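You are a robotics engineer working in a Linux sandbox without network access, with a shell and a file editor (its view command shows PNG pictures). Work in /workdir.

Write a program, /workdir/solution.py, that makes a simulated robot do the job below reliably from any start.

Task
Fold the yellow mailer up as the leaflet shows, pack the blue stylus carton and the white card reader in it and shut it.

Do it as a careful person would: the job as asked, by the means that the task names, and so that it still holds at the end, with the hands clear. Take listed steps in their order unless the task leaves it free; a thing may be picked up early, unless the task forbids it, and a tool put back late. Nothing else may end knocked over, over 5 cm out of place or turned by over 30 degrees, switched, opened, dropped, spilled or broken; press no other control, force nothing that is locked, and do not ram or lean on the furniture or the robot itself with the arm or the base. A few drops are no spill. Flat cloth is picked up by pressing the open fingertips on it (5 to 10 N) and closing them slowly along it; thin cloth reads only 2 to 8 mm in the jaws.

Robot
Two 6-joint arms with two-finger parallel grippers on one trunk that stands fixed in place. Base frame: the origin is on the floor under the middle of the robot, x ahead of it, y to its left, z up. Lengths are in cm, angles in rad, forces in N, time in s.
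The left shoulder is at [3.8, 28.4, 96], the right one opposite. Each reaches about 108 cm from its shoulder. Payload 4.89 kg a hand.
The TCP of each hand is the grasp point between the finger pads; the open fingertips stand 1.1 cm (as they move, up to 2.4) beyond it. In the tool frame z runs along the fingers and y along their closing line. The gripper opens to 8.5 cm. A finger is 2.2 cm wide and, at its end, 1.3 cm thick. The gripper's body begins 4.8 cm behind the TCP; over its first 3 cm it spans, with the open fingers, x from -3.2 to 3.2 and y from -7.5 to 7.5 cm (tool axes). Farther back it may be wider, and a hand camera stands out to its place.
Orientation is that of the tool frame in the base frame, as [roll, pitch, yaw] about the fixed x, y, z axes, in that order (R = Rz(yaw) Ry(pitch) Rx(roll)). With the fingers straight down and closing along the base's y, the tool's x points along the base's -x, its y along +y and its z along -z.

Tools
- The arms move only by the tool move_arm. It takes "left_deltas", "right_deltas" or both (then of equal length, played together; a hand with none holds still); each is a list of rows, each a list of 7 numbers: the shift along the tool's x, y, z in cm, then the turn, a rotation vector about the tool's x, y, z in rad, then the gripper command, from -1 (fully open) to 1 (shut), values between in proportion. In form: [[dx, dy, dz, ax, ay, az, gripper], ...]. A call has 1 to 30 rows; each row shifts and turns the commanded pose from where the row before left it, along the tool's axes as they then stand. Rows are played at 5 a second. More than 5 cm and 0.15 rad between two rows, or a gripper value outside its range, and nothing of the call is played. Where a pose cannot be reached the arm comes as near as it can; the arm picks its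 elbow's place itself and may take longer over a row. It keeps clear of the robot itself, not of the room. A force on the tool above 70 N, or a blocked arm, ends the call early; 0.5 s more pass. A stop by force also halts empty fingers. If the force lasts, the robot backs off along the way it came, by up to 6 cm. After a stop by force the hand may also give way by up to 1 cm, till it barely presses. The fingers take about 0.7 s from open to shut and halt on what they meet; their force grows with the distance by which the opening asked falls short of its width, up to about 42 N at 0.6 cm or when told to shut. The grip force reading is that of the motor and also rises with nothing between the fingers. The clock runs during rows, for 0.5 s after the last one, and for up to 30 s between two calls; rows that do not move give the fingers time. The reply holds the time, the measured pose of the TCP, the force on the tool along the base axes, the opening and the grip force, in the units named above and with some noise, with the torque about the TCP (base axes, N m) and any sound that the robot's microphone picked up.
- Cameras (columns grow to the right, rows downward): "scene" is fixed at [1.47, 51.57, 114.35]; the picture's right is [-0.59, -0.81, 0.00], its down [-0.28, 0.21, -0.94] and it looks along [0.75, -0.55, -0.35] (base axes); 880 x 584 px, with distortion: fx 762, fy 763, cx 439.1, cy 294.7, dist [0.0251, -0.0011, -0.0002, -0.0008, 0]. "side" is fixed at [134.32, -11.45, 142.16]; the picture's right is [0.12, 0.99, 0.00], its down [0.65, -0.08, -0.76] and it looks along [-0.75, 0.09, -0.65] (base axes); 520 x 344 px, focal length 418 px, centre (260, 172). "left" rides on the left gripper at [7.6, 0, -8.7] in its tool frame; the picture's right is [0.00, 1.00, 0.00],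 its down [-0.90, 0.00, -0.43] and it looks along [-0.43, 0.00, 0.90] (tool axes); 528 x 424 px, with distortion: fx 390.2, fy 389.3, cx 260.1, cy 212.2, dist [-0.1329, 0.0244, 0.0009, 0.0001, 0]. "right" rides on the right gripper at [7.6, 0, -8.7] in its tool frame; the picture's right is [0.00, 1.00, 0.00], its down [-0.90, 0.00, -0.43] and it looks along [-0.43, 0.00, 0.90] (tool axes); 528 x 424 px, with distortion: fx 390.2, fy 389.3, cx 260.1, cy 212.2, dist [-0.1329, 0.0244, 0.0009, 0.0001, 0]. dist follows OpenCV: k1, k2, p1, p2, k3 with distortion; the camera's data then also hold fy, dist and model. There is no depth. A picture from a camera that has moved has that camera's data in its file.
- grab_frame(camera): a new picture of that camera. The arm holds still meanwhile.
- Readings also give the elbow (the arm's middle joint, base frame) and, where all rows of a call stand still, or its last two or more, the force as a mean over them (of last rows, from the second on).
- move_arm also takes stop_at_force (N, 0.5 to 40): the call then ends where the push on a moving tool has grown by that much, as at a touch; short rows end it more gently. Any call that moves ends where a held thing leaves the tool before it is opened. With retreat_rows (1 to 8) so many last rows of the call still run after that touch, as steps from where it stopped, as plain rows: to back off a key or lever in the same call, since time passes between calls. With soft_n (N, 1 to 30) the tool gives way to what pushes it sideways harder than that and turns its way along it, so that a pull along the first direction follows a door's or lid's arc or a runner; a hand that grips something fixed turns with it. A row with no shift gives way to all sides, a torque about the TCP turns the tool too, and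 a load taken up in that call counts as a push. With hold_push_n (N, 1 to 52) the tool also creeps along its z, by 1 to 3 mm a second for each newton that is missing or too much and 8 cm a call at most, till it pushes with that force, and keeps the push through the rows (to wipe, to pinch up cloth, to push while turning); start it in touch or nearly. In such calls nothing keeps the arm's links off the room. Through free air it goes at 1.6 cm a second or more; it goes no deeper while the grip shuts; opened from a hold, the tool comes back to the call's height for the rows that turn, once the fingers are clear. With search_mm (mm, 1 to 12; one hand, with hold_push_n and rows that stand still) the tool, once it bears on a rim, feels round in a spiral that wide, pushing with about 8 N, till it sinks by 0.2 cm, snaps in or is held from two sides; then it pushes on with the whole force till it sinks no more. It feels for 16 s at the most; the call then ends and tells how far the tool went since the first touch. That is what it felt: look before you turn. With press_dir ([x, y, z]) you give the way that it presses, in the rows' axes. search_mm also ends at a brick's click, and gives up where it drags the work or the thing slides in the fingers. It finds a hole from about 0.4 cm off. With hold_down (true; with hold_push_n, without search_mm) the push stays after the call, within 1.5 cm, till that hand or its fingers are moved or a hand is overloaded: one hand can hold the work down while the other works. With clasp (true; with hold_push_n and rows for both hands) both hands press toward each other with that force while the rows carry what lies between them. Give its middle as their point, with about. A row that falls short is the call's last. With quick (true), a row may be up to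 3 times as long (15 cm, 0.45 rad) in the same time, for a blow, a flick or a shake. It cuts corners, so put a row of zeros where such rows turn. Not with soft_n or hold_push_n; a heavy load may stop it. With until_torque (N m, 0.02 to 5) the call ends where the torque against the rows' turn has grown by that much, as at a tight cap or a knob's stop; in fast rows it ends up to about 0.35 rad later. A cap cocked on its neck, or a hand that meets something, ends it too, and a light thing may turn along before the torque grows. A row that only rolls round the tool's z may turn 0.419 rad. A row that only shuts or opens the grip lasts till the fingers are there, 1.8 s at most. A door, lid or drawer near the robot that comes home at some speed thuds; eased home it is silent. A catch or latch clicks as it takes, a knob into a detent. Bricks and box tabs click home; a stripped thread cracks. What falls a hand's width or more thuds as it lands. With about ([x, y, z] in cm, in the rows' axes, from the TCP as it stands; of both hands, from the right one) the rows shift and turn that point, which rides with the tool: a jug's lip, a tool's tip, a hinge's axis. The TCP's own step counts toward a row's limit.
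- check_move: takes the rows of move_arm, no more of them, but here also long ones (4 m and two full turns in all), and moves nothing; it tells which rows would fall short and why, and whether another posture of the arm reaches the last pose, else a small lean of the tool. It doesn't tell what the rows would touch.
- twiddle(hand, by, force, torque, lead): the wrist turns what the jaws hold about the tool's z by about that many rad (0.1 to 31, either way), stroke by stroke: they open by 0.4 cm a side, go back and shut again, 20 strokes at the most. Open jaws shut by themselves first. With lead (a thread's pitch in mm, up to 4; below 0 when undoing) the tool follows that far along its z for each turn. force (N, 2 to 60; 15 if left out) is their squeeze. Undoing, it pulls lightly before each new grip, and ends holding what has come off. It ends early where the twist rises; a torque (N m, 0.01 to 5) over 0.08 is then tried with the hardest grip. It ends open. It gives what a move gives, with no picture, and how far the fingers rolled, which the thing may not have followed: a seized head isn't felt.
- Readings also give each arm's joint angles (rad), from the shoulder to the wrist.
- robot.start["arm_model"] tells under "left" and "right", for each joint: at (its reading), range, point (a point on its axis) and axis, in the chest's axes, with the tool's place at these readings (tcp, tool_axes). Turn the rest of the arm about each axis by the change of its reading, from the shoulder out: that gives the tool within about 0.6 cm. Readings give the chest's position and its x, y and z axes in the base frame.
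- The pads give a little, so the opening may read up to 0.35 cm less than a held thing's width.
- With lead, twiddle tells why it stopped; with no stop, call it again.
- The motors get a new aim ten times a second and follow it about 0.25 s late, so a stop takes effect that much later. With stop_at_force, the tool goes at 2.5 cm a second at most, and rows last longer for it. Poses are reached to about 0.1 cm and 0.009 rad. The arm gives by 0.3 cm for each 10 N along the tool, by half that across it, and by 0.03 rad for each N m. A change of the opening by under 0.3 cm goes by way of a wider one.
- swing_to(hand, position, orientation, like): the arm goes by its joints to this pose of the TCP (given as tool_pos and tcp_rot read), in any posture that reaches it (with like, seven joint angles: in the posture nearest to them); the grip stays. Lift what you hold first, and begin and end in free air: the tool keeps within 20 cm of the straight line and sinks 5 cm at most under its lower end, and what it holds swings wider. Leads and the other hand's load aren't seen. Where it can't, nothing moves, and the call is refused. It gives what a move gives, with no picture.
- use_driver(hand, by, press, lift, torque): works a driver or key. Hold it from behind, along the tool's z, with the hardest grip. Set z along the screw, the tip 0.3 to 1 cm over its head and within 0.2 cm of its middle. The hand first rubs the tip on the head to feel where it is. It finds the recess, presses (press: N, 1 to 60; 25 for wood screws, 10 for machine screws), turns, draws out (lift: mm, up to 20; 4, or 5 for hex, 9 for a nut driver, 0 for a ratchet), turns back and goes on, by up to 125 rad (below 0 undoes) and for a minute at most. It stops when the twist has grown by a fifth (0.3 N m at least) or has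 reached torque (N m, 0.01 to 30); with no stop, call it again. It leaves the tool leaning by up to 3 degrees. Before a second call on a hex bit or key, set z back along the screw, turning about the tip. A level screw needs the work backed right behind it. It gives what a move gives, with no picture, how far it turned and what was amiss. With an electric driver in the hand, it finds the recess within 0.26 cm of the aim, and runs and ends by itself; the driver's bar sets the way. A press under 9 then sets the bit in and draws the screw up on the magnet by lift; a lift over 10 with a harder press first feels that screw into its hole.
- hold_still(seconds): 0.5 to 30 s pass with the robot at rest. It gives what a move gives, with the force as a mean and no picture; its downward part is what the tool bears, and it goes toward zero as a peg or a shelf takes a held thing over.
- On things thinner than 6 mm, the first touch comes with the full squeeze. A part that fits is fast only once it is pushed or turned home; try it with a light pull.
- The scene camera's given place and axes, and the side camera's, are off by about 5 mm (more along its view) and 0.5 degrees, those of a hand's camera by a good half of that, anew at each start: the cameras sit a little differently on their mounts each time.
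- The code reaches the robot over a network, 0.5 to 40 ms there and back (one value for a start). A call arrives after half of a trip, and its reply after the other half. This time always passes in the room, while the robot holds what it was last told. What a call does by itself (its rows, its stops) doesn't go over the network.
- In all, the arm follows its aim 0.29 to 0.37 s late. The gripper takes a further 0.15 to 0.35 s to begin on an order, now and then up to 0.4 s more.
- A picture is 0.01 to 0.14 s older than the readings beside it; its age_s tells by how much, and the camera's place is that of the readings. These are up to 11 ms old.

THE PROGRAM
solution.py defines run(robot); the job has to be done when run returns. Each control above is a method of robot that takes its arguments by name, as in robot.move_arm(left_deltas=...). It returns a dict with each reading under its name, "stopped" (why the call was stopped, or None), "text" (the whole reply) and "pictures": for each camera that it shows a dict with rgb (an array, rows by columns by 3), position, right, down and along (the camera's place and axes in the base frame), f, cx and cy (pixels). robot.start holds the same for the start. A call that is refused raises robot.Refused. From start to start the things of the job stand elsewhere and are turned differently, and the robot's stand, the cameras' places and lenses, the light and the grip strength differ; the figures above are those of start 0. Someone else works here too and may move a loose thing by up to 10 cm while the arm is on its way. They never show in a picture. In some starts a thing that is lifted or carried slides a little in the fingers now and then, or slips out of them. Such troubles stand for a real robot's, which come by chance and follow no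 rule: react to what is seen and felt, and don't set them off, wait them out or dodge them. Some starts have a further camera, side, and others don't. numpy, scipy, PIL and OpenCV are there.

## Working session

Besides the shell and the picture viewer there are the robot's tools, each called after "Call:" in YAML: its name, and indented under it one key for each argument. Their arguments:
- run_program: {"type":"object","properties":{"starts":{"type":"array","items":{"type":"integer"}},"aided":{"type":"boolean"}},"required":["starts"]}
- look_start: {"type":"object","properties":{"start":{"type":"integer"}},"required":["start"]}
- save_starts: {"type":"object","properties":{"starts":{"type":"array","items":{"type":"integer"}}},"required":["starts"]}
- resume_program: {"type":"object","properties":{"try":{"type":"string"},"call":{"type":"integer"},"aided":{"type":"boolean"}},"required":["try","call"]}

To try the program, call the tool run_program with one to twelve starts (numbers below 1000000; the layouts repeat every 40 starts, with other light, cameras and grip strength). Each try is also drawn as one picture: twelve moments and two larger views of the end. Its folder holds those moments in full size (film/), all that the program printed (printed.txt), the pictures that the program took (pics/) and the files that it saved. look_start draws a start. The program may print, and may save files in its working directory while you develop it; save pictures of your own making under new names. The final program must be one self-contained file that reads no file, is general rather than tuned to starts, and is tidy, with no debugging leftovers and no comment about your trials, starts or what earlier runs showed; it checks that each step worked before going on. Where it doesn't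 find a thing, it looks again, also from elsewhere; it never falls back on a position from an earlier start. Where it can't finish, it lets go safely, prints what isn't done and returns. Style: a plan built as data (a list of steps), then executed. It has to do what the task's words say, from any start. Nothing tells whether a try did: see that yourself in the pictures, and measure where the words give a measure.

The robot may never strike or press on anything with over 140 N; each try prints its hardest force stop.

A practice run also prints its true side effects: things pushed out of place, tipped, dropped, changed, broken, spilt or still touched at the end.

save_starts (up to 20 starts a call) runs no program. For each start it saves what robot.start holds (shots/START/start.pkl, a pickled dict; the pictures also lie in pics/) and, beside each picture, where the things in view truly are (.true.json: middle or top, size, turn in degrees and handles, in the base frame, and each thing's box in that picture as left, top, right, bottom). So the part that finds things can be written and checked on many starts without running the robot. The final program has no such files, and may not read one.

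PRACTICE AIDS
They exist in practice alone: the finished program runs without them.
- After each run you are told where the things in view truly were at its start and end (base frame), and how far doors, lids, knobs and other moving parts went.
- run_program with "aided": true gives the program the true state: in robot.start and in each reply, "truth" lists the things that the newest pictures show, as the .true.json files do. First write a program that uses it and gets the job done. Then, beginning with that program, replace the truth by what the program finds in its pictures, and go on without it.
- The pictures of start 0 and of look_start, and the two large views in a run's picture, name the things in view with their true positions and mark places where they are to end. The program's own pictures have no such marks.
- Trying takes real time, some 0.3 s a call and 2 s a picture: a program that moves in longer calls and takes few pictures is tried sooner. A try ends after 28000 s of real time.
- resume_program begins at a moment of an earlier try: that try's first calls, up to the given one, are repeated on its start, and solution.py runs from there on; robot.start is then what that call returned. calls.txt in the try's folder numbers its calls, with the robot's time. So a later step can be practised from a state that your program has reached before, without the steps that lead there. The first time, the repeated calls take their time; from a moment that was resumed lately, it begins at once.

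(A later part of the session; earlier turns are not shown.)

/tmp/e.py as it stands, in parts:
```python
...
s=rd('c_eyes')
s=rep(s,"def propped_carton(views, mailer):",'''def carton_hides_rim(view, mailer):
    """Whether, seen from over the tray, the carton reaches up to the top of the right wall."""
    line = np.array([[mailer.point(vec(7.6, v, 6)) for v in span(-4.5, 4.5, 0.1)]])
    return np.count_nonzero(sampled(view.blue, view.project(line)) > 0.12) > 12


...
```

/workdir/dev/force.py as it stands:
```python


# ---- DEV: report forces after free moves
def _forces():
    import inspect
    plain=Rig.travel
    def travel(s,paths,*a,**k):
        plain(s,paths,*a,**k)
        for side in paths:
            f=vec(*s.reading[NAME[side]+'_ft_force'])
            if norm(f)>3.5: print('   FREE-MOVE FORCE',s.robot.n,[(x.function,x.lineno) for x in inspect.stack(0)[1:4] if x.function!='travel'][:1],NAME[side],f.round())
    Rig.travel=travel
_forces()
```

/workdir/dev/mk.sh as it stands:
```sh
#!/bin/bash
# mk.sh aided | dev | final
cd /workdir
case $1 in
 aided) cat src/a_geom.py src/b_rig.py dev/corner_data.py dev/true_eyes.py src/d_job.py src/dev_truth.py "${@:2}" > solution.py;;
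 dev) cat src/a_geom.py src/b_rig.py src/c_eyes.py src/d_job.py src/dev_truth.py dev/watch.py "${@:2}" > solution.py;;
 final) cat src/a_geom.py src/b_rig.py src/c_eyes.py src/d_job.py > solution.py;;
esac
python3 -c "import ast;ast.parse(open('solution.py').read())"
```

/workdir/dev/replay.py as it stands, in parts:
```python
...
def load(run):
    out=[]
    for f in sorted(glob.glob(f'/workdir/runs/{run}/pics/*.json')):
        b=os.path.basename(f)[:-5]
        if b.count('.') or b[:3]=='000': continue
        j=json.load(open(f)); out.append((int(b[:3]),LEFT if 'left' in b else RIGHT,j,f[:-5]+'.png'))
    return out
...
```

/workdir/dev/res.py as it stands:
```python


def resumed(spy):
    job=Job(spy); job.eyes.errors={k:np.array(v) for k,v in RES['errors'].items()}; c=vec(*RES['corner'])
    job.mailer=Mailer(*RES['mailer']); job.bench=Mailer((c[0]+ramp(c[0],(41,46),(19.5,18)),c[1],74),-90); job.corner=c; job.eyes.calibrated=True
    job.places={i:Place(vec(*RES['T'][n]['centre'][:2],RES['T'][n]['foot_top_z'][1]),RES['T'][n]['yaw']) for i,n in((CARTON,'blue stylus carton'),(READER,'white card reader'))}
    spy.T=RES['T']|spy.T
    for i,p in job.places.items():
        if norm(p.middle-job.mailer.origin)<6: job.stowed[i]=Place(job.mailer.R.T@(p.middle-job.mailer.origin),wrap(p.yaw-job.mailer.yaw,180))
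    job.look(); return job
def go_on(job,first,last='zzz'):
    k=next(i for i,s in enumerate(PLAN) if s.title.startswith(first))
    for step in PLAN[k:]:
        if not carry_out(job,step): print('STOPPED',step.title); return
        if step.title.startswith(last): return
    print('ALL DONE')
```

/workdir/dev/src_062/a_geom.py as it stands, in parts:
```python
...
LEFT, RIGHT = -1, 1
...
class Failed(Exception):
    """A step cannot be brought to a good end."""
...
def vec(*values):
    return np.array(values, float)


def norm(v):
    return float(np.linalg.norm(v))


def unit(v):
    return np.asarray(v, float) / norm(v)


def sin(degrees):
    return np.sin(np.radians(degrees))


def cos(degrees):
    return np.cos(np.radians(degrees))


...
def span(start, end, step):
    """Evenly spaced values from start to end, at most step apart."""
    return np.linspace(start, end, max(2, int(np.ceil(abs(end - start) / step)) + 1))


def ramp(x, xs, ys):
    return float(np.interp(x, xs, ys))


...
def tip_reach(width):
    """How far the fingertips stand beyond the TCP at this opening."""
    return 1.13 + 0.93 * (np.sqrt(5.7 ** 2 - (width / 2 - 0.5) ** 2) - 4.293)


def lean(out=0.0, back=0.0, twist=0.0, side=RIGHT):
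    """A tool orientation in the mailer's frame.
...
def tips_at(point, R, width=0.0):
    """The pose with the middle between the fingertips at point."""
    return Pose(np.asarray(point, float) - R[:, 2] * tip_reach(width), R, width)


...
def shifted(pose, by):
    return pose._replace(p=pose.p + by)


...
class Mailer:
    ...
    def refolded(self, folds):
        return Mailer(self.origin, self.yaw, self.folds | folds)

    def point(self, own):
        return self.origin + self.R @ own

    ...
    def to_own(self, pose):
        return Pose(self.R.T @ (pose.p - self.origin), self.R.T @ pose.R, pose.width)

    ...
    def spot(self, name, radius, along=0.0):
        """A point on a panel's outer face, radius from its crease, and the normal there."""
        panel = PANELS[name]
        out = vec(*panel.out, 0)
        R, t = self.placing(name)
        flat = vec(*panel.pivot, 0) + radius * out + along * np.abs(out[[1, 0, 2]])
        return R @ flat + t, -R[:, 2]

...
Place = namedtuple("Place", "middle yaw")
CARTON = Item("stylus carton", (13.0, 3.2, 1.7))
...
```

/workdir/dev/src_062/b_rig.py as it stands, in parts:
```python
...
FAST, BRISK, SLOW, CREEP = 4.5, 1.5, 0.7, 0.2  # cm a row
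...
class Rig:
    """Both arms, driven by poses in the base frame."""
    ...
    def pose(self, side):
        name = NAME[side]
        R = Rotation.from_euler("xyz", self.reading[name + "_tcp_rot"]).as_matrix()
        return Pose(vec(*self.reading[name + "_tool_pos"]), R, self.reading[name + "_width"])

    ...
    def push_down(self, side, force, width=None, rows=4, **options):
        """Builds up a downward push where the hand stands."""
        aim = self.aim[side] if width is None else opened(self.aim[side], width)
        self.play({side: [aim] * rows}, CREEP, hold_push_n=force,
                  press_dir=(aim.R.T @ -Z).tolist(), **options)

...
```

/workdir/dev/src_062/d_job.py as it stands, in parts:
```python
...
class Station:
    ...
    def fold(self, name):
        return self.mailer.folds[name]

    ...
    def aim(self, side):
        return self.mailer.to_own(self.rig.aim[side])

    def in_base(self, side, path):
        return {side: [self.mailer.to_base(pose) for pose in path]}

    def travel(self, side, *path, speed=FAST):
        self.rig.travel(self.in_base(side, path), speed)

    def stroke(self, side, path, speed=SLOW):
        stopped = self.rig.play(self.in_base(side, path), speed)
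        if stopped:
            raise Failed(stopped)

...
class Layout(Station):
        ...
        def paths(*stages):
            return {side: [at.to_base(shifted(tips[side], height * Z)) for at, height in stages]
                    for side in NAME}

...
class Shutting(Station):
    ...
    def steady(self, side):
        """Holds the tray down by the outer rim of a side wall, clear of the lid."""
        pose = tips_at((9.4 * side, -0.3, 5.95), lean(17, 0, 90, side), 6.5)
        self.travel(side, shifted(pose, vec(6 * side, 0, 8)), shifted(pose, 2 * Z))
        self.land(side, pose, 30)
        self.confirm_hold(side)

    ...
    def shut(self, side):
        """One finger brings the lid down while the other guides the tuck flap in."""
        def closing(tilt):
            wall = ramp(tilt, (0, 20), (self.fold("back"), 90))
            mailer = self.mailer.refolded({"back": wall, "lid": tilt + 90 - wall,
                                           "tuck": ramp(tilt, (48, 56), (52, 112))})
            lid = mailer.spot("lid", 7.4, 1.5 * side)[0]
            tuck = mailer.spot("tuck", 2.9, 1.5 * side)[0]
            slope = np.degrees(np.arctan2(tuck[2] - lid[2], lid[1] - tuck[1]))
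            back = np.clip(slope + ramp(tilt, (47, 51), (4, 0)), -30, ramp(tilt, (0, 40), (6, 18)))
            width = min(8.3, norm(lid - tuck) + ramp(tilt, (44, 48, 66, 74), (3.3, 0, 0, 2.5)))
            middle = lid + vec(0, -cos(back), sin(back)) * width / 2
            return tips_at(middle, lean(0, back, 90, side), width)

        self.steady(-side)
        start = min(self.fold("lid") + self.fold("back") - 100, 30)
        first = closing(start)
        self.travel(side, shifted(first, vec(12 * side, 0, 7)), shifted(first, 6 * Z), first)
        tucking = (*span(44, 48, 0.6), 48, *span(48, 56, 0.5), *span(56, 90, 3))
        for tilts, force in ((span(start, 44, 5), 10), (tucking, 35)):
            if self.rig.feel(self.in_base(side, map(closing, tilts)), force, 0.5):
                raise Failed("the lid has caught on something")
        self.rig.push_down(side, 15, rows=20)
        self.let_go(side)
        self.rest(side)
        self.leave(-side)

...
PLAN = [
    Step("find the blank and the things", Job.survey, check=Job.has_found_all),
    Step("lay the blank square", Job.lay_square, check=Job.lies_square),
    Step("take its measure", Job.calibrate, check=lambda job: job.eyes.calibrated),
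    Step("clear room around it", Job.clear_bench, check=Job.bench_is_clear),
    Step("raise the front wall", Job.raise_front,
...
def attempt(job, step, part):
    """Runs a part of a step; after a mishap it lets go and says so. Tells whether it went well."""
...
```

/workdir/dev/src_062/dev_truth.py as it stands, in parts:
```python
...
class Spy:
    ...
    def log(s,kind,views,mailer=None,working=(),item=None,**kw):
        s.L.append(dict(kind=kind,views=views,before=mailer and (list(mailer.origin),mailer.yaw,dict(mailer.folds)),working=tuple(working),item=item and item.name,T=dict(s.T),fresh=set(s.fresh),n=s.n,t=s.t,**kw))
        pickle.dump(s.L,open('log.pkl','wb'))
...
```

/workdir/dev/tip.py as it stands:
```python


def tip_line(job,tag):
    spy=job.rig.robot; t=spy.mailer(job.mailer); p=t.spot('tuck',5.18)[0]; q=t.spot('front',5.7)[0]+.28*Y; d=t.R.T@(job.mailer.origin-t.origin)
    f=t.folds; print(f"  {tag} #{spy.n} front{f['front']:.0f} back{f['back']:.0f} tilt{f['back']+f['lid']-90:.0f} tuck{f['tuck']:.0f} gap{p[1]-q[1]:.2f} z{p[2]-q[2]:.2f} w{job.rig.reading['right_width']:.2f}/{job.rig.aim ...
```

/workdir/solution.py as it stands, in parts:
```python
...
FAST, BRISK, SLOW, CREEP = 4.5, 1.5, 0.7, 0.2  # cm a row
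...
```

```bash
cd /workdir && python3 - <<'E'
p='src/d_job.py'; s=open(p).read()
old=s[s.index('        def closing(tilt):'):s.index('        self.rig.push_down(side, 15, rows=20)')]
new='''        def closing(tilt):
            wall = ramp(tilt, (0, 20), (self.fold("back"), 90))
            mailer = self.mailer.refolded({"back": wall, "lid": tilt + 90 - wall,
                                           "tuck": ramp(tilt, (48, 54), (52, 120))})
            lid = mailer.spot("lid", 7.4, 1.5 * side)[0]
            tuck = mailer.spot("tuck", ramp(tilt, (44, 48, 54), (2.9, 4.3, 3.1)), 1.5 * side)[0]
            slope = np.degrees(np.arctan2(tuck[2] - lid[2], lid[1] - tuck[1]))
            back = np.clip(slope + ramp(tilt, (47, 51), (4, 0)), -30, ramp(tilt, (0, 40), (6, 18)))
            width = min(8.3, norm(lid - tuck) + ramp(tilt, (44, 48, 68, 70), (3.3, 0, 0, 2.7)))
            middle = lid + vec(0, -cos(back), sin(back)) * width / 2
            return tips_at(middle, lean(0, back, 90, side), width)

        self.steady(-side)
        start = min(self.fold("lid") + self.fold("back") - 100, 30)
        first = closing(start)
        self.travel(side, shifted(first, vec(12 * side, 0, 7)), shifted(first, 6 * Z), first)
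        bending = (*span(44, 48, 0.8), *span(48, 54, 0.4), *[54] * 5)  # the fingers lag behind
        entering = (*span(54, 68, 3), *span(68, 70, 0.5), *[70] * 4, *span(70, 90, 3))
        for tilts, force in ((span(start, 44, 5), 10), (bending, 35), (entering, 35)):
            if self.rig.feel(self.in_base(side, map(closing, tilts)), force, 0.5):
                raise Failed("the lid has caught on something")
'''
open(p,'w').write(s.replace(old,new))
E
awk 'length>100' src/[abcd]_*.py
(cd dev && python3 mkres.py 064_start54 26)
cat >> dev/tip.py <<'E'


def trace_shut(job,chunk=5):
    plain=Rig.feel
    def feel(s,paths,force,speed=SLOW):
        if force!=35: return plain(s,paths,force,speed)
        P=paths[RIGHT]; step=chunk if len(P)>26 else 3
        cuts=[0,7,12,17,22,99] if len(P)>26 else [0,2,4,6,15,18,99]
        if chunk==0: cuts=[0,99]
        for a,b in zip(cuts,cuts[1:]):
            if plain(s,{RIGHT:P[a:b]},force,speed): return True
            tip_line(job,str(b))
    Rig.feel=feel
E
cat > dev/x3.py <<'E'
def _run(robot):
    job=resumed(robot); print('corner',job.corner); job.stowed[CARTON]=Place(vec(0,-1.4,2),0); step=PLAN[-2]
    trace_shut(job); attempt(job,step,work); attempt(job,step,review)
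E
dev/mk.sh dev dev/res_data.py dev/res.py dev/force.py dev/tip.py dev/x3.py; cp dev/res_data.py dev/res_ajar.py
```

```text
resume at call 26 917.0 [2, 24, 26, 50]
```

Call:
resume_program:
  try: "064_start54"
  call: 379
  aided: true

```text
start 54: the program ran to its end; ended at 971 s after 30 calls; force stops 0; side effects: none; picture: runs/065_start54/film.png
truly, at the start (base frame, cm): yellow mailer middle [72.5, -3.7, 74.1], turned -47.0 degrees; blue stylus carton middle [102.8, -3.6, 74.8], turned -25.0 degrees; yellow mailer inside top [72.8, -3.5, 74.3], turned -47.0 degrees; white card reader middle [94.9, -10.9, 74.8], turned 53.0 degrees; yellow mailer right front ear middle [73.9, -17.0, 74.1], turned to -0.0 degrees (shut 90.0, open 0.0); yellow mailer left inner wall middle [60.2, 9.6, 74.1], turned to -0.0 degrees (shut 90.0, open 0.0); yellow mailer right inner wall middle [84.8, -17.1, 74.1], turned to -0.0 degrees (shut 90.0, open 0.0); yellow mailer left wall top middle [62.3, 7.3, 74.1], turned to -0.0 degrees (shut 90.0, open 0.0); magnifying glass middle [70.0, -60.1, 82.9], turned -131.0 degrees; yellow mailer right wall top middle [82.6, -14.8, 74.1], turned to -0.0 degrees (shut 90.0, open 0.0); yellow mailer left back ear middle [71.0, 9.5, 74.1], turned to 0.0 degrees (shut 90.0, open 0.0); yellow mailer right outer wall middle [80.4, -12.4, 74.1], turned to -0.0 degrees (shut 90.0, open 0.0); yellow mailer left outer wall middle [64.5, 4.9, 74.1], turned to -0.0 degrees (shut 90.0, open 0.0); yellow mailer left lid wing middle [77.6, 14.3, 74.1], turned to 0.0 degrees (shut 90.0, open 0.0); yellow mailer front wall middle [66.6, -9.2, 74.1], turned to 0.0 degrees (shut 90.0, open 0.0); paperback middle [93.1,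 -63.3, 90.9], turned -135.0 degrees
truly, at the end (base frame, cm): yellow mailer middle [64.0, 10.5, 74.1], turned -88.0 degrees; blue stylus carton middle [62.5, 10.5, 75.1], turned 82.0 degrees; yellow mailer inside top [64.4, 10.6, 74.3], turned -88.0 degrees; white card reader middle [66.7, 10.6, 75.1], turned 90.0 degrees; yellow mailer tuck flap middle [59.1, 10.4, 85.2], turned to 58.1 degrees (shut 90.0, open 0.0); yellow mailer right lid wing middle [64.3, 2.8, 81.4], turned to 87.9 degrees (shut 90.0, open 0.0); yellow mailer left lid wing middle [63.8, 18.3, 81.4], turned to 88.1 degrees (shut 90.0, open 0.0); yellow mailer right wall top middle [64.3, 2.0, 80.0], turned to 86.8 degrees (shut 90.0, open 0.0); yellow mailer left wall top middle [63.6, 19.1, 80.0], turned to 85.6 degrees (shut 90.0, open 0.0); yellow mailer lid middle [65.4, 10.6, 83.0], turned to 54.3 degrees (shut 90.0, open 0.0); yellow mailer right front ear middle [61.4, 1.9, 76.9], turned to 89.4 degrees (shut 90.0, open 0.0); yellow mailer right outer wall middle [64.3, 1.7, 77.1], turned to 89.5 degrees (shut 90.0, open 0.0); yellow mailer right inner wall middle [64.3, 2.4, 77.2], turned to 92.4 degrees (shut 90.0, open 0.0); yellow mailer left outer wall middle [63.6, 19.4, 77.1], turned to 89.5 degrees (shut 90.0, open 0.0); yellow mailer left inner wall middle [63.7, 18.7, 77.2], turned to 93.6 degrees (shut 90.0, open 0.0); yellow mailer front wall middle [58.9, 10.3, 77.0], turned to 91.3 degrees (shut 90.0, open 0.0)
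truly, parts that move: yellow mailer right front ear turns from 90 (shut) to 0 (open) degrees: -0 at the start, -0 to 89.5 on the way, 89.4 at the end; yellow mailer left inner wall turns from 90 (shut) to 0 (open) degrees: -0 at the start, -0 to 93.7 on the way, 93.6 at the end; yellow mailer right inner wall turns from 90 (shut) to 0 (open) degrees: -0 at the start, -0 to 92.4 on the way, 92.4 at the end; yellow mailer left wall top turns from 90 (shut) to 0 (open) degrees: -0 at the start, -0 to 85.7 on the way, 85.6 at the end; yellow mailer right wall top turns from 90 (shut) to 0 (open) degrees: -0 at the start, -0 to 87.8 on the way, 86.8 at the end; yellow mailer left back ear turns from 90 (shut) to 0 (open) degrees: 0 at the start, 0 to 0 on the way, 0 at the end; yellow mailer right outer wall turns from 90 (shut) to 0 (open) degrees: -0 at the start, -0 to 89.5 on the way, 89.5 at the end; yellow mailer left outer wall turns from 90 (shut) to 0 (open) degrees: -0 at the start, -0 to 89.9 on the way, 89.5 at the end
#2 t921  front=91 back=91 lid=51 tuck=58 feL=89 beL=89 outerL=90 topL=86 innerL=94 wingL=88 feR=90 beR=89 outerR=90 topR=87 innerR=92 wingR=88 @ 63.8 10.5 74.1 -88.0 0
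   eye#2 2 a0.87 d(0.02,0.15,0.00,0.4) front85/91
corner [42.56 12.22]
  7 #10 front91 back91 tilt52 tuck58 gap-2.91 z4.52 w6.31/6.34 F[ 0. -1. -0.] dv0.20
  12 #11 front91 back91 tilt53 tuck58 gap-2.95 z4.32 w6.93/5.38 F[0. 1. 2.] dv0.20
  17 #12 front91 back89 tilt54 tuck88 gap-1.20 z2.03 w4.30/4.28 F[ 0. -1.  1.] dv0.10
  22 #13 front91 back89 tilt60 tuck98 gap-0.55 z0.34 w3.28/3.11 F[-1. -3.  2.] dv0.10
  99 #14 front91 back89 tilt60 tuck98 gap-0.55 z0.32 w3.28/3.11 F[-1. -2.  3.] dv0.10
  2 #15 front91 back89 tilt63 tuck96 gap-0.74 z-0.07 w3.26/3.11 F[-0. -2.  1.] dv0.10
  4 #16 front91 back89 tilt68 tuck90 gap-1.13 z-0.87 w3.26/3.11 F[-1. -1.  1.] dv0.10
  6 #17 front91 back89 tilt72 tuck86 gap-1.39 z-1.59 w3.26/3.11 F[-0. -2.  2.] dv0.10
  15 #18 front91 back89 tilt74 tuck67 gap-2.76 z-1.19 w5.91/5.81 F[-0. -0.  0.] dv0.10
  18 #19 front91 back89 tilt79 tuck62 gap-2.96 z-1.98 w5.93/5.81 F[-0. -0.  1.] dv0.10
  99 #20 front91 back89 tilt87 tuck52 gap-3.24 z-3.29 w5.99/5.81 F[ 2. -4. 13.] dv0.10
#30 t970  back=88 lid=54
```

```bash
cd /workdir && python3 - <<'E'
p='dev/tip.py'; s=open(p).read()
s=s.replace('''dv{d[1]:.2f}")''','''dv{d[1]:.2f}",fingers(job,t),'' if 'back wall' in spy.fresh else 'STALE',spy.T['yellow mailer']['tilt'],spy.T['yellow mailer']['centre'],spy.T['tuck flap']['centre'],t.point(t.spot('tuck',2.59)[0]).round(1))
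def fingers(job,t):
    h=t.to_own(job.rig.pose(RIGHT)); out=''
    tips=sorted((h.p+h.R@vec(0,k*h.width/2,tip_reach(h.width)) for k in(-1,1)),key=lambda p:p[1])
    for name,p in zip(('tuck','lid'),tips):
        a,n=t.spot(name,0); e=unit(t.spot(name,1)[0]-a); out+=f' {name}:r{(p-a)@e:.1f},d{(p-a)@n:.2f}'
    return out''')
open(p,'w').write(s)
E
dev/mk.sh dev dev/res_data.py dev/res.py dev/force.py dev/tip.py dev/x3.py; python3 - <<'E'
import pickle
L=pickle.load(open('/workdir/runs/065_start54/log.pkl','rb'))
print(L[-1]['T']['tuck flap']); print(L[-1]['T']['yellow mailer'])
E
```

```text
{'name': 'yellow mailer tuck flap', 'centre': [59.1, 10.4, 85.2], 'handles': [[57.4, 10.3, 84.6]], 'moves': 'turns', 'axis': [0.04, -1.0, 0.0], 'pivot': [61.5, 10.4, 86.0], 'now': 58.1, 'shut_open': [90.0, 0.0]}
{'name': 'yellow mailer', 'centre': [64.0, 10.5, 74.1], 'size': [17.6, 10.3, 0.3], 'yaw': -88.0, 'tilt': 0, 'foot_top_z': [74.0, 74.3]}
```

```bash
cd /workdir && python3 - <<'E'
p='dev/tip.py'; s=open(p).read()
s=s.replace(""",spy.T['yellow mailer']['tilt'],spy.T['yellow mailer']['centre'],spy.T['tuck flap']['centre'],t.point(t.spot('tuck',2.59)[0]).round(1))""",""",'piv',(t.R.T@(spy.T['tuck flap']['pivot']-t.origin)-t.spot('tuck',0)[0])[1:].round(1))""")
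open(p,'w').write(s)
E
dev/mk.sh dev dev/res_data.py dev/res.py dev/force.py dev/tip.py dev/x3.py
```

```text
(no output)
```

Call:
resume_program:
  try: "064_start54"
  call: 379
  aided: true

```text
start 54: the program ran to its end; ended at 972 s after 30 calls; force stops 0; side effects: none; picture: runs/066_start54/film.png
truly, at the start (base frame, cm): yellow mailer middle [72.5, -3.7, 74.1], turned -47.0 degrees; blue stylus carton middle [102.8, -3.6, 74.8], turned -25.0 degrees; yellow mailer inside top [72.8, -3.5, 74.3], turned -47.0 degrees; white card reader middle [94.9, -10.9, 74.8], turned 53.0 degrees; yellow mailer right front ear middle [73.9, -17.0, 74.1], turned to -0.0 degrees (shut 90.0, open 0.0); yellow mailer left inner wall middle [60.2, 9.6, 74.1], turned to -0.0 degrees (shut 90.0, open 0.0); yellow mailer right inner wall middle [84.8, -17.1, 74.1], turned to -0.0 degrees (shut 90.0, open 0.0); yellow mailer left wall top middle [62.3, 7.3, 74.1], turned to -0.0 degrees (shut 90.0, open 0.0); magnifying glass middle [70.0, -60.1, 82.9], turned -131.0 degrees; yellow mailer right wall top middle [82.6, -14.8, 74.1], turned to -0.0 degrees (shut 90.0, open 0.0); yellow mailer left back ear middle [71.0, 9.5, 74.1], turned to 0.0 degrees (shut 90.0, open 0.0); yellow mailer right outer wall middle [80.4, -12.4, 74.1], turned to -0.0 degrees (shut 90.0, open 0.0); yellow mailer left outer wall middle [64.5, 4.9, 74.1], turned to -0.0 degrees (shut 90.0, open 0.0); yellow mailer left lid wing middle [77.6, 14.3, 74.1], turned to 0.0 degrees (shut 90.0, open 0.0); yellow mailer front wall middle [66.6, -9.2, 74.1], turned to 0.0 degrees (shut 90.0, open 0.0); paperback middle [93.1, -63.3, 90.9], turned -135.0 degrees
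truly, at the end (base frame, cm): yellow mailer middle [64.0, 10.5, 74.1], turned -88.0 degrees; blue stylus carton middle [62.5, 10.5, 75.1], turned 82.0 degrees; yellow mailer inside top [64.4, 10.5, 74.3], turned -88.0 degrees; white card reader middle [66.7, 10.6, 75.1], turned 90.0 degrees; yellow mailer tuck flap middle [59.2, 10.4, 85.3], turned to 58.1 degrees (shut 90.0, open 0.0); yellow mailer right lid wing middle [64.4, 2.8, 81.5], turned to 87.9 degrees (shut 90.0, open 0.0); yellow mailer left lid wing middle [63.8, 18.3, 81.5], turned to 88.1 degrees (shut 90.0, open 0.0); yellow mailer right wall top middle [64.3, 2.0, 80.0], turned to 86.4 degrees (shut 90.0, open 0.0); yellow mailer left wall top middle [63.6, 19.0, 80.0], turned to 85.7 degrees (shut 90.0, open 0.0); yellow mailer lid middle [65.5, 10.6, 83.1], turned to 53.7 degrees (shut 90.0, open 0.0); yellow mailer right front ear middle [61.4, 1.9, 76.9], turned to 89.4 degrees (shut 90.0, open 0.0); yellow mailer right outer wall middle [64.3, 1.7, 77.1], turned to 89.5 degrees (shut 90.0, open 0.0); yellow mailer right inner wall middle [64.3, 2.4, 77.2], turned to 92.9 degrees (shut 90.0, open 0.0); yellow mailer left outer wall middle [63.6, 19.4, 77.1], turned to 89.5 degrees (shut 90.0, open 0.0); yellow mailer left inner wall middle [63.7, 18.7, 77.2], turned to 93.6 degrees (shut 90.0, open 0.0); yellow mailer front wall middle [58.9, 10.3, 77.0], turned to 91.3 degrees (shut 90.0, open 0.0)
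truly, parts that move: yellow mailer right front ear turns from 90 (shut) to 0 (open) degrees: -0 at the start, -0 to 89.5 on the way, 89.4 at the end; yellow mailer left inner wall turns from 90 (shut) to 0 (open) degrees: -0 at the start, -0 to 93.7 on the way, 93.6 at the end; yellow mailer right inner wall turns from 90 (shut) to 0 (open) degrees: -0 at the start, -0 to 92.9 on the way, 92.9 at the end; yellow mailer left wall top turns from 90 (shut) to 0 (open) degrees: -0 at the start, -0 to 85.7 on the way, 85.7 at the end; yellow mailer right wall top turns from 90 (shut) to 0 (open) degrees: -0 at the start, -0 to 87.1 on the way, 86.4 at the end; yellow mailer left back ear turns from 90 (shut) to 0 (open) degrees: 0 at the start, 0 to 0 on the way, 0 at the end; yellow mailer right outer wall turns from 90 (shut) to 0 (open) degrees: -0 at the start, -0 to 89.5 on the way, 89.5 at the end; yellow mailer left outer wall turns from 90 (shut) to 0 (open) degrees: -0 at the start, -0 to 89.9 on the way, 89.5 at the end
#2 t921  front=91 back=91 lid=51 tuck=58 feL=89 beL=89 outerL=90 topL=86 innerL=94 wingL=88 feR=90 beR=89 outerR=90 topR=87 innerR=92 wingR=88 @ 63.8 10.5 74.1 -88.0 0
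   eye#2 2 a0.87 d(-0.00,0.14,0.00,0.4) front85/91
corner [42.56 12.22]
  7 #10 front91 back91 tilt52 tuck58 gap-2.91 z4.52 w6.33/6.34 F[-0. -0.  0.] dv0.18  tuck:r3.1,d1.56 lid:r7.4,d0.80  piv [ 0.1 -0.2]
  12 #11 front91 back91 tilt53 tuck58 gap-2.96 z4.30 w6.86/5.38 F[ 0.  0. -1.] dv0.18  tuck:r3.8,d0.16 lid:r7.1,d1.35  piv [ 0.1 -0.1]
  17 #12 front91 back88 tilt54 tuck86 gap-1.26 z1.98 w4.28/4.28 F[-1. -2.  2.] dv0.08  tuck:r3.1,d-0.08 lid:r7.8,d0.31  piv [ 0.1 -0.1]
  22 #13 front91 back88 tilt60 tuck99 gap-0.35 z0.34 w3.28/3.11 F[-0. -1.  1.] dv0.08  tuck:r1.9,d-0.49 lid:r7.7,d0.84 STALE piv [1.1 0.6]
  99 #14 front91 back88 tilt60 tuck99 gap-0.36 z0.32 w3.25/3.11 F[-0. -1.  2.] dv0.08  tuck:r1.9,d-0.51 lid:r7.7,d0.83 STALE piv [1.1 0.6]
  2 #15 front91 back88 tilt62 tuck97 gap-0.53 z0.02 w3.25/3.11 F[-1. -0.  1.] dv0.08  tuck:r1.8,d-0.48 lid:r7.7,d0.83 STALE piv [1.1 0.6]
  4 #16 front91 back88 tilt66 tuck92 gap-0.89 z-0.68 w3.22/3.11 F[-1.  2.  4.] dv0.08  tuck:r1.7,d-0.42 lid:r7.7,d0.77 STALE piv [1.  0.7]
  6 #17 front88 back88 tilt66 tuck89 gap-0.84 z-0.55 w3.36/3.11 F[ 0.  2. 13.] dv0.08  tuck:r1.9,d-0.33 lid:r7.8,d0.64 STALE piv [0.9 0.6]
  15 #18 front88 back88 tilt72 tuck69 gap-2.26 z-0.84 w5.89/5.81 F[ 1. -1.  1.] dv0.08  tuck:r4.0,d0.11 lid:r7.6,d0.57 STALE piv [0.7 0.5]
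  18 #19 front88 back88 tilt77 tuck64 gap-2.48 z-1.58 w5.90/5.81 F[-0. -1.  1.] dv0.08  tuck:r4.0,d0.14 lid:r7.7,d0.40 STALE piv [0.6 0.4]
  99 #20 front91 back88 tilt86 tuck53 gap-3.24 z-2.97 w5.90/5.81 F[ 1. -4. 11.] dv0.08  tuck:r4.0,d0.10 lid:r7.7,d0.15 STALE piv [0.4 0.2]
#30 t972  back=87 lid=54
```

```bash
cd /workdir && python3 - <<'E'
p='src/d_job.py'; s=open(p).read()
s=s.replace('''        def closing(tilt):
            wall = ramp(tilt, (0, 20), (self.fold("back"), 90))
''','''        give = ramp(self.fold("lid"), (10, 45), (1, 8))  # a slack lid lets the back wall give way

        def closing(tilt):
            wall = ramp(tilt, (0, 20), (self.fold("back"), 90))
            wall -= ramp(tilt, (50, 54, 68, 70), (0, give, give, 0))
''').replace("(2.9, 4.3, 3.1)","(2.9, 4.3, 3.3)").replace("(48, 54), (52, 120)","(48, 54), (52, 118)")
open(p,'w').write(s)
p='dev/tip.py'; s=open(p).read()
s=s.replace("spy=job.rig.robot; t=spy.mailer(job.mailer); p=","""spy=job.rig.robot; t=spy.mailer(job.mailer)
    if 'back wall' not in spy.fresh:
        pv=t.R.T@(spy.T['tuck flap']['pivot']-t.origin); t=min((t.refolded({'back':b}) for b in span(75,100,.5)),key=lambda m:norm((m.spot('tuck',0)[0]-pv)[1:]-(-.1,.1)))
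    p=""").replace(""",'' if 'back wall' in spy.fresh else 'STALE','piv',(t.R.T@(spy.T['tuck flap']['pivot']-t.origin)-t.spot('tuck',0)[0])[1:].round(1))""",")")
open(p,'w').write(s)
E
awk 'length>100' src/[abcd]_*.py; dev/mk.sh dev dev/res_data.py dev/res.py dev/force.py dev/tip.py dev/x3.py
```

```text
(no output)
```

Call:
resume_program:
  try: "064_start54"
  call: 379
  aided: true

```text
start 54: the program ran to its end; ended at 972 s after 30 calls; force stops 0; side effects: none; picture: runs/067_start54/film.png
truly, at the start (base frame, cm): yellow mailer middle [72.5, -3.7, 74.1], turned -47.0 degrees; blue stylus carton middle [102.8, -3.6, 74.8], turned -25.0 degrees; yellow mailer inside top [72.8, -3.5, 74.3], turned -47.0 degrees; white card reader middle [94.9, -10.9, 74.8], turned 53.0 degrees; yellow mailer right front ear middle [73.9, -17.0, 74.1], turned to -0.0 degrees (shut 90.0, open 0.0); yellow mailer left inner wall middle [60.2, 9.6, 74.1], turned to -0.0 degrees (shut 90.0, open 0.0); yellow mailer right inner wall middle [84.8, -17.1, 74.1], turned to -0.0 degrees (shut 90.0, open 0.0); yellow mailer left wall top middle [62.3, 7.3, 74.1], turned to -0.0 degrees (shut 90.0, open 0.0); magnifying glass middle [70.0, -60.1, 82.9], turned -131.0 degrees; yellow mailer right wall top middle [82.6, -14.8, 74.1], turned to -0.0 degrees (shut 90.0, open 0.0); yellow mailer left back ear middle [71.0, 9.5, 74.1], turned to 0.0 degrees (shut 90.0, open 0.0); yellow mailer right outer wall middle [80.4, -12.4, 74.1], turned to -0.0 degrees (shut 90.0, open 0.0); yellow mailer left outer wall middle [64.5, 4.9, 74.1], turned to -0.0 degrees (shut 90.0, open 0.0); yellow mailer left lid wing middle [77.6, 14.3, 74.1], turned to 0.0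 degrees (shut 90.0, open 0.0); yellow mailer front wall middle [66.6, -9.2, 74.1], turned to 0.0 degrees (shut 90.0, open 0.0); paperback middle [93.1, -63.3, 90.9], turned -135.0 degrees
truly, at the end (base frame, cm): yellow mailer middle [64.0, 10.5, 74.1], turned -88.0 degrees; yellow mailer right wall top middle [64.3, 2.0, 80.0], turned to 86.9 degrees (shut 90.0, open 0.0); yellow mailer left wall top middle [63.7, 19.0, 80.0], turned to 85.6 degrees (shut 90.0, open 0.0); yellow mailer right front ear middle [61.5, 1.9, 76.9], turned to 89.4 degrees (shut 90.0, open 0.0); yellow mailer right outer wall middle [64.4, 1.7, 77.1], turned to 89.5 degrees (shut 90.0, open 0.0); yellow mailer right inner wall middle [64.3, 2.4, 77.2], turned to 92.4 degrees (shut 90.0, open 0.0); yellow mailer right lid wing middle [65.2, 2.8, 77.6], turned to 89.0 degrees (shut 90.0, open 0.0); yellow mailer left outer wall middle [63.6, 19.4, 77.1], turned to 89.5 degrees (shut 90.0, open 0.0); yellow mailer left inner wall middle [63.7, 18.7, 77.2], turned to 93.7 degrees (shut 90.0, open 0.0); yellow mailer lid middle [64.8, 10.6, 79.7], turned to 99.3 degrees (shut 90.0, open 0.0); yellow mailer left lid wing middle [64.6, 18.3, 77.6], turned to 89.0 degrees (shut 90.0, open 0.0); yellow mailer front wall middle [58.9, 10.3, 77.0], turned to 91.2 degrees (shut 90.0, open 0.0); yellow mailer tuck flap middle [59.5, 10.3, 76.9], turned to 79.3 degrees (shut 90.0, open 0.0); yellow mailer back wall middle [69.5, 10.7, 77.0], turned to 83.2 degrees (shut 90.0, open 0.0)
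truly, parts that move: yellow mailer right front ear turns from 90 (shut) to 0 (open) degrees: -0 at the start, -0 to 89.5 on the way, 89.4 at the end; yellow mailer left inner wall turns from 90 (shut) to 0 (open) degrees: -0 at the start, -0 to 93.7 on the way, 93.7 at the end; yellow mailer right inner wall turns from 90 (shut) to 0 (open) degrees: -0 at the start, -0 to 92.4 on the way, 92.4 at the end; yellow mailer left wall top turns from 90 (shut) to 0 (open) degrees: -0 at the start, -0 to 85.7 on the way, 85.6 at the end; yellow mailer right wall top turns from 90 (shut) to 0 (open) degrees: -0 at the start, -0 to 87.1 on the way, 86.9 at the end; yellow mailer left back ear turns from 90 (shut) to 0 (open) degrees: 0 at the start, 0 to 0 on the way, 0 at the end; yellow mailer right outer wall turns from 90 (shut) to 0 (open) degrees: -0 at the start, -0 to 89.5 on the way, 89.5 at the end; yellow mailer left outer wall turns from 90 (shut) to 0 (open) degrees: -0 at the start, -0 to 90 on the way, 89.5 at the end
#2 t921  front=91 back=91 lid=51 tuck=58 feL=89 beL=89 outerL=90 topL=86 innerL=94 wingL=88 feR=90 beR=89 outerR=90 topR=87 innerR=92 wingR=88 @ 63.8 10.5 74.1 -88.0 0
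   eye#2 2 a0.87 d(-0.00,0.14,0.00,0.4) front85/91
corner [42.56 12.22]
  7 #10 front91 back91 tilt52 tuck58 gap-2.91 z4.52 w6.31/6.34 F[-1.  0.  0.] dv0.10  tuck:r3.2,d1.60 lid:r7.5,d0.76
  12 #11 front91 back91 tilt54 tuck60 gap-2.99 z3.90 w5.51/5.45 F[ 0. -0.  0.] dv0.10  tuck:r3.2,d-0.06 lid:r7.5,d0.66
  17 #12 front91 back85 tilt56 tuck85 gap-1.09 z1.72 w4.46/4.43 F[ 0. -2.  0.] dv0.10  tuck:r2.9,d-0.15 lid:r7.6,d0.59
  22 #13 front91 back83 tilt54 tuck110 gap1.15 z0.96 w3.44/3.32 F[-1. -4.  2.] dv0.10  tuck:r3.1,d-0.11 lid:r7.5,d0.12
  99 #14 front91 back83 tilt54 tuck110 gap1.15 z0.96 w3.44/3.32 F[-1. -3.  0.] dv0.10  tuck:r3.1,d-0.13 lid:r7.5,d0.13
  2 #15 front91 back83 tilt56 tuck108 gap0.89 z0.73 w3.40/3.32 F[-1. -3.  2.] dv0.10  tuck:r3.0,d-0.16 lid:r7.5,d0.03
  4 #16 front91 back83 tilt60 tuck104 gap0.55 z0.17 w3.45/3.32 F[-1. -2.  1.] dv-0.00  tuck:r3.0,d-0.04 lid:r7.6,d-0.12
  6 #18 front91 back82 tilt69 tuck103 gap0.62 z-1.56 w3.39/3.32 F[ 3. -5.  2.] dv-0.00  tuck:r2.3,d-0.07 lid:r7.4,d0.17
  15 #19 front91 back83 tilt71 tuck96 gap-0.01 z-1.69 w5.99/6.02 F[ 0.  0. -0.] dv-0.00  tuck:r4.2,d2.33 lid:r8.1,d0.00
  18 #20 front91 back83 tilt74 tuck94 gap-0.04 z-2.31 w6.03/6.02 F[-0. -1.  2.] dv-0.00  tuck:r4.2,d2.48 lid:r8.1,d-0.16
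  99 #21 front91 back82 tilt89 tuck82 gap-0.09 z-4.86 w6.01/6.02 F[-1. -0.  1.] dv-0.00  tuck:r3.6,d2.67 lid:r8.1,d-0.18
#30 t972  back=83 lid=99 tuck=79
   eye#30 2 a0.99 d(0.01,0.12,0.00,0.5) tuck100/79
```

```bash
cd /workdir && python3 - <<'E'
p='src/d_job.py'; s=open(p).read()
s=s.replace('''        give = ramp(self.fold("lid"), (10, 45), (1, 8))  # a slack lid lets the back wall give way
''','''        give = ramp(self.fold("lid"), (10, 45), (4, 12))  # a slack lid lets the back wall give way
''').replace("ramp(tilt, (50, 54, 68, 70), (0, give, give, 0))","ramp(tilt, (50, 60, 68, 70), (0, give, give, 0))")
s=s.replace('''        self.rig.push_down(side, 15, rows=20)
''','''        self.rig.push_down(side, 15, rows=20)
        if give > 8:
            self.stroke(side, [shifted(self.aim(side), -0.9 * Y)] * 3, CREEP)
''')
open(p,'w').write(s)
E
awk 'length>100' src/[abcd]_*.py; dev/mk.sh dev dev/res_data.py dev/res.py dev/force.py dev/tip.py dev/x3.py; cp solution.py /tmp/sol_ajar.py; (cd dev && python3 mkres.py 063_start54 75; cp res_data.py res_open.py)
```

```text
resume at call 75 865.9 [2, 15, 34, 53, 73, 75, 102]
```

Call:
resume_program:
  try: "064_start54"
  call: 379
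  aided: true

```text
start 54: the program ran to its end; ended at 971 s after 30 calls; force stops 0; side effects: none; picture: runs/068_start54/film.png
truly, at the start (base frame, cm): yellow mailer middle [72.5, -3.7, 74.1], turned -47.0 degrees; blue stylus carton middle [102.8, -3.6, 74.8], turned -25.0 degrees; yellow mailer inside top [72.8, -3.5, 74.3], turned -47.0 degrees; white card reader middle [94.9, -10.9, 74.8], turned 53.0 degrees; yellow mailer right front ear middle [73.9, -17.0, 74.1], turned to -0.0 degrees (shut 90.0, open 0.0); yellow mailer left inner wall middle [60.2, 9.6, 74.1], turned to -0.0 degrees (shut 90.0, open 0.0); yellow mailer right inner wall middle [84.8, -17.1, 74.1], turned to -0.0 degrees (shut 90.0, open 0.0); yellow mailer left wall top middle [62.3, 7.3, 74.1], turned to -0.0 degrees (shut 90.0, open 0.0); magnifying glass middle [70.0, -60.1, 82.9], turned -131.0 degrees; yellow mailer right wall top middle [82.6, -14.8, 74.1], turned to -0.0 degrees (shut 90.0, open 0.0); yellow mailer left back ear middle [71.0, 9.5, 74.1], turned to 0.0 degrees (shut 90.0, open 0.0); yellow mailer right outer wall middle [80.4, -12.4, 74.1], turned to -0.0 degrees (shut 90.0, open 0.0); yellow mailer left outer wall middle [64.5, 4.9, 74.1], turned to -0.0 degrees (shut 90.0, open 0.0); yellow mailer left lid wing middle [77.6, 14.3, 74.1], turned to 0.0 degrees (shut 90.0, open 0.0); yellow mailer front wall middle [66.6, -9.2, 74.1], turned to 0.0 degrees (shut 90.0, open 0.0); paperback middle [93.1, -63.3, 90.9], turned -135.0 degrees
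truly, at the end (base frame, cm): yellow mailer middle [64.0, 10.5, 74.1], turned -87.0 degrees; yellow mailer right wall top middle [64.4, 2.0, 80.0], turned to 86.8 degrees (shut 90.0, open 0.0); yellow mailer left wall top middle [63.6, 19.0, 80.0], turned to 85.7 degrees (shut 90.0, open 0.0); yellow mailer right front ear middle [61.5, 1.9, 76.9], turned to 89.4 degrees (shut 90.0, open 0.0); yellow mailer right lid wing middle [64.5, 2.8, 77.6], turned to 89.0 degrees (shut 90.0, open 0.0); yellow mailer right outer wall middle [64.4, 1.7, 77.1], turned to 89.5 degrees (shut 90.0, open 0.0); yellow mailer right inner wall middle [64.4, 2.4, 77.2], turned to 92.4 degrees (shut 90.0, open 0.0); yellow mailer lid middle [64.1, 10.5, 79.7], turned to 92.2 degrees (shut 90.0, open 0.0); yellow mailer left lid wing middle [63.9, 18.3, 77.6], turned to 89.0 degrees (shut 90.0, open 0.0); yellow mailer left outer wall middle [63.6, 19.4, 77.1], turned to 89.5 degrees (shut 90.0, open 0.0); yellow mailer left inner wall middle [63.7, 18.7, 77.2], turned to 93.6 degrees (shut 90.0, open 0.0); yellow mailer front wall middle [58.9, 10.3, 77.0], turned to 90.1 degrees (shut 90.0, open 0.0); yellow mailer tuck flap middle [59.2, 10.3, 76.9], turned to 87.2 degrees (shut 90.0, open 0.0); yellow mailer back wall middle [69.1, 10.7, 77.1], turned to 90.4 degrees (shut 90.0, open 0.0)
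truly, parts that move: yellow mailer right front ear turns from 90 (shut) to 0 (open) degrees: -0 at the start, -0 to 89.5 on the way, 89.4 at the end; yellow mailer left inner wall turns from 90 (shut) to 0 (open) degrees: -0 at the start, -0 to 93.7 on the way, 93.6 at the end; yellow mailer right inner wall turns from 90 (shut) to 0 (open) degrees: -0 at the start, -0 to 92.4 on the way, 92.4 at the end; yellow mailer left wall top turns from 90 (shut) to 0 (open) degrees: -0 at the start, -0 to 85.7 on the way, 85.7 at the end; yellow mailer right wall top turns from 90 (shut) to 0 (open) degrees: -0 at the start, -0 to 87.1 on the way, 86.8 at the end; yellow mailer left back ear turns from 90 (shut) to 0 (open) degrees: 0 at the start, 0 to 0 on the way, 0 at the end; yellow mailer right outer wall turns from 90 (shut) to 0 (open) degrees: -0 at the start, -0 to 89.5 on the way, 89.5 at the end; yellow mailer left outer wall turns from 90 (shut) to 0 (open) degrees: -0 at the start, -0 to 89.7 on the way, 89.5 at the end
#2 t921  front=91 back=91 lid=51 tuck=58 feL=89 beL=89 outerL=90 topL=86 innerL=94 wingL=88 feR=90 beR=89 outerR=90 topR=87 innerR=92 wingR=88 @ 63.8 10.5 74.1 -88.0 0
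   eye#2 2 a0.87 d(-0.00,0.14,0.00,0.4) front85/91
corner [42.56 12.22]
  7 #10 front91 back91 tilt52 tuck58 gap-2.91 z4.52 w6.31/6.34 F[-1.  0.  0.] dv0.11  tuck:r3.2,d1.64 lid:r7.5,d0.77
  12 #11 front91 back91 tilt53 tuck61 gap-2.85 z4.05 w5.55/5.45 F[ 0. -1.  0.] dv0.11  tuck:r3.4,d-0.07 lid:r7.5,d0.59
  17 #12 front91 back86 tilt55 tuck83 gap-1.32 z1.99 w4.47/4.43 F[-0. -2.  1.] dv0.11  tuck:r3.0,d-0.13 lid:r7.8,d0.49
  22 #13 front91 back83 tilt54 tuck102 gap0.48 z1.24 w3.40/3.32 F[-1. -3.  2.] dv0.01  tuck:r3.1,d-0.05 lid:r8.0,d-0.13
  99 #14 front91 back83 tilt54 tuck102 gap0.48 z1.24 w3.40/3.32 F[-0. -2.  2.] dv0.01  tuck:r3.1,d-0.07 lid:r8.0,d-0.12
  2 #15 front91 back83 tilt55 tuck106 gap0.78 z0.84 w3.40/3.32 F[-0. -4.  2.] dv0.01  tuck:r3.1,d-0.09 lid:r7.7,d-0.10
  4 #16 front91 back83 tilt59 tuck108 gap0.86 z0.24 w3.47/3.32 F[-1. -3.  1.] dv0.01  tuck:r3.1,d-0.09 lid:r7.4,d-0.10
  6 #17 front91 back82 tilt63 tuck106 gap0.77 z-0.43 w3.51/3.32 F[ 1. -4.  4.] dv0.01  tuck:r3.1,d-0.05 lid:r7.3,d-0.16
  15 #18 front91 back83 tilt68 tuck97 gap0.04 z-1.15 w6.06/6.02 F[-0.  2.  2.] dv0.01  tuck:r4.6,d2.51 lid:r8.4,d-0.23
  18 #19 front91 back84 tilt74 tuck95 gap-0.01 z-2.17 w6.06/6.02 F[0. 1. 2.] dv0.01  tuck:r4.2,d2.73 lid:r8.3,d-0.15
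  99 #20 front91 back84 tilt87 tuck85 gap-0.05 z-4.53 w6.06/6.02 F[-0. -1.  0.] dv0.01  tuck:r3.6,d2.97 lid:r8.3,d-0.13
#30 t971  lid=92 tuck=87
```

```bash
cd /workdir && python3 - <<'E'
p='src/d_job.py'; s=open(p).read()
s=s.replace("ramp(tilt, (50, 60, 68, 70), (0, give, give, 0))","ramp(tilt, (50, 60, 70, 72), (0, give, give, 0))")
s=s.replace('''            back = np.clip(slope + ramp(tilt, (47, 51), (4, 0)), -30, ramp(tilt, (0, 40), (6, 18)))
''','''            back = np.clip(slope + ramp(tilt, (47, 51), (4, 0)),
                           ramp(tilt, (70, 72), (-30, -20)), ramp(tilt, (0, 40), (6, 18)))
''').replace("(44, 48, 68, 70), (3.3, 0, 0, 2.7)","(44, 48, 70, 72), (3.3, 0, 0, 2.5)")
s=s.replace("(*span(54, 68, 3), *span(68, 70, 0.5), *[70] * 4, *span(70, 90, 3))","(*span(54, 70, 3.2), *span(70, 72, 0.5), *[72] * 4, *span(72, 90, 3))")
open(p,'w').write(s)
E
awk 'length>100' src/[abcd]_*.py; dev/mk.sh dev dev/res_open.py dev/res.py dev/force.py dev/tip.py dev/x3.py
```

```text
(no output)
```

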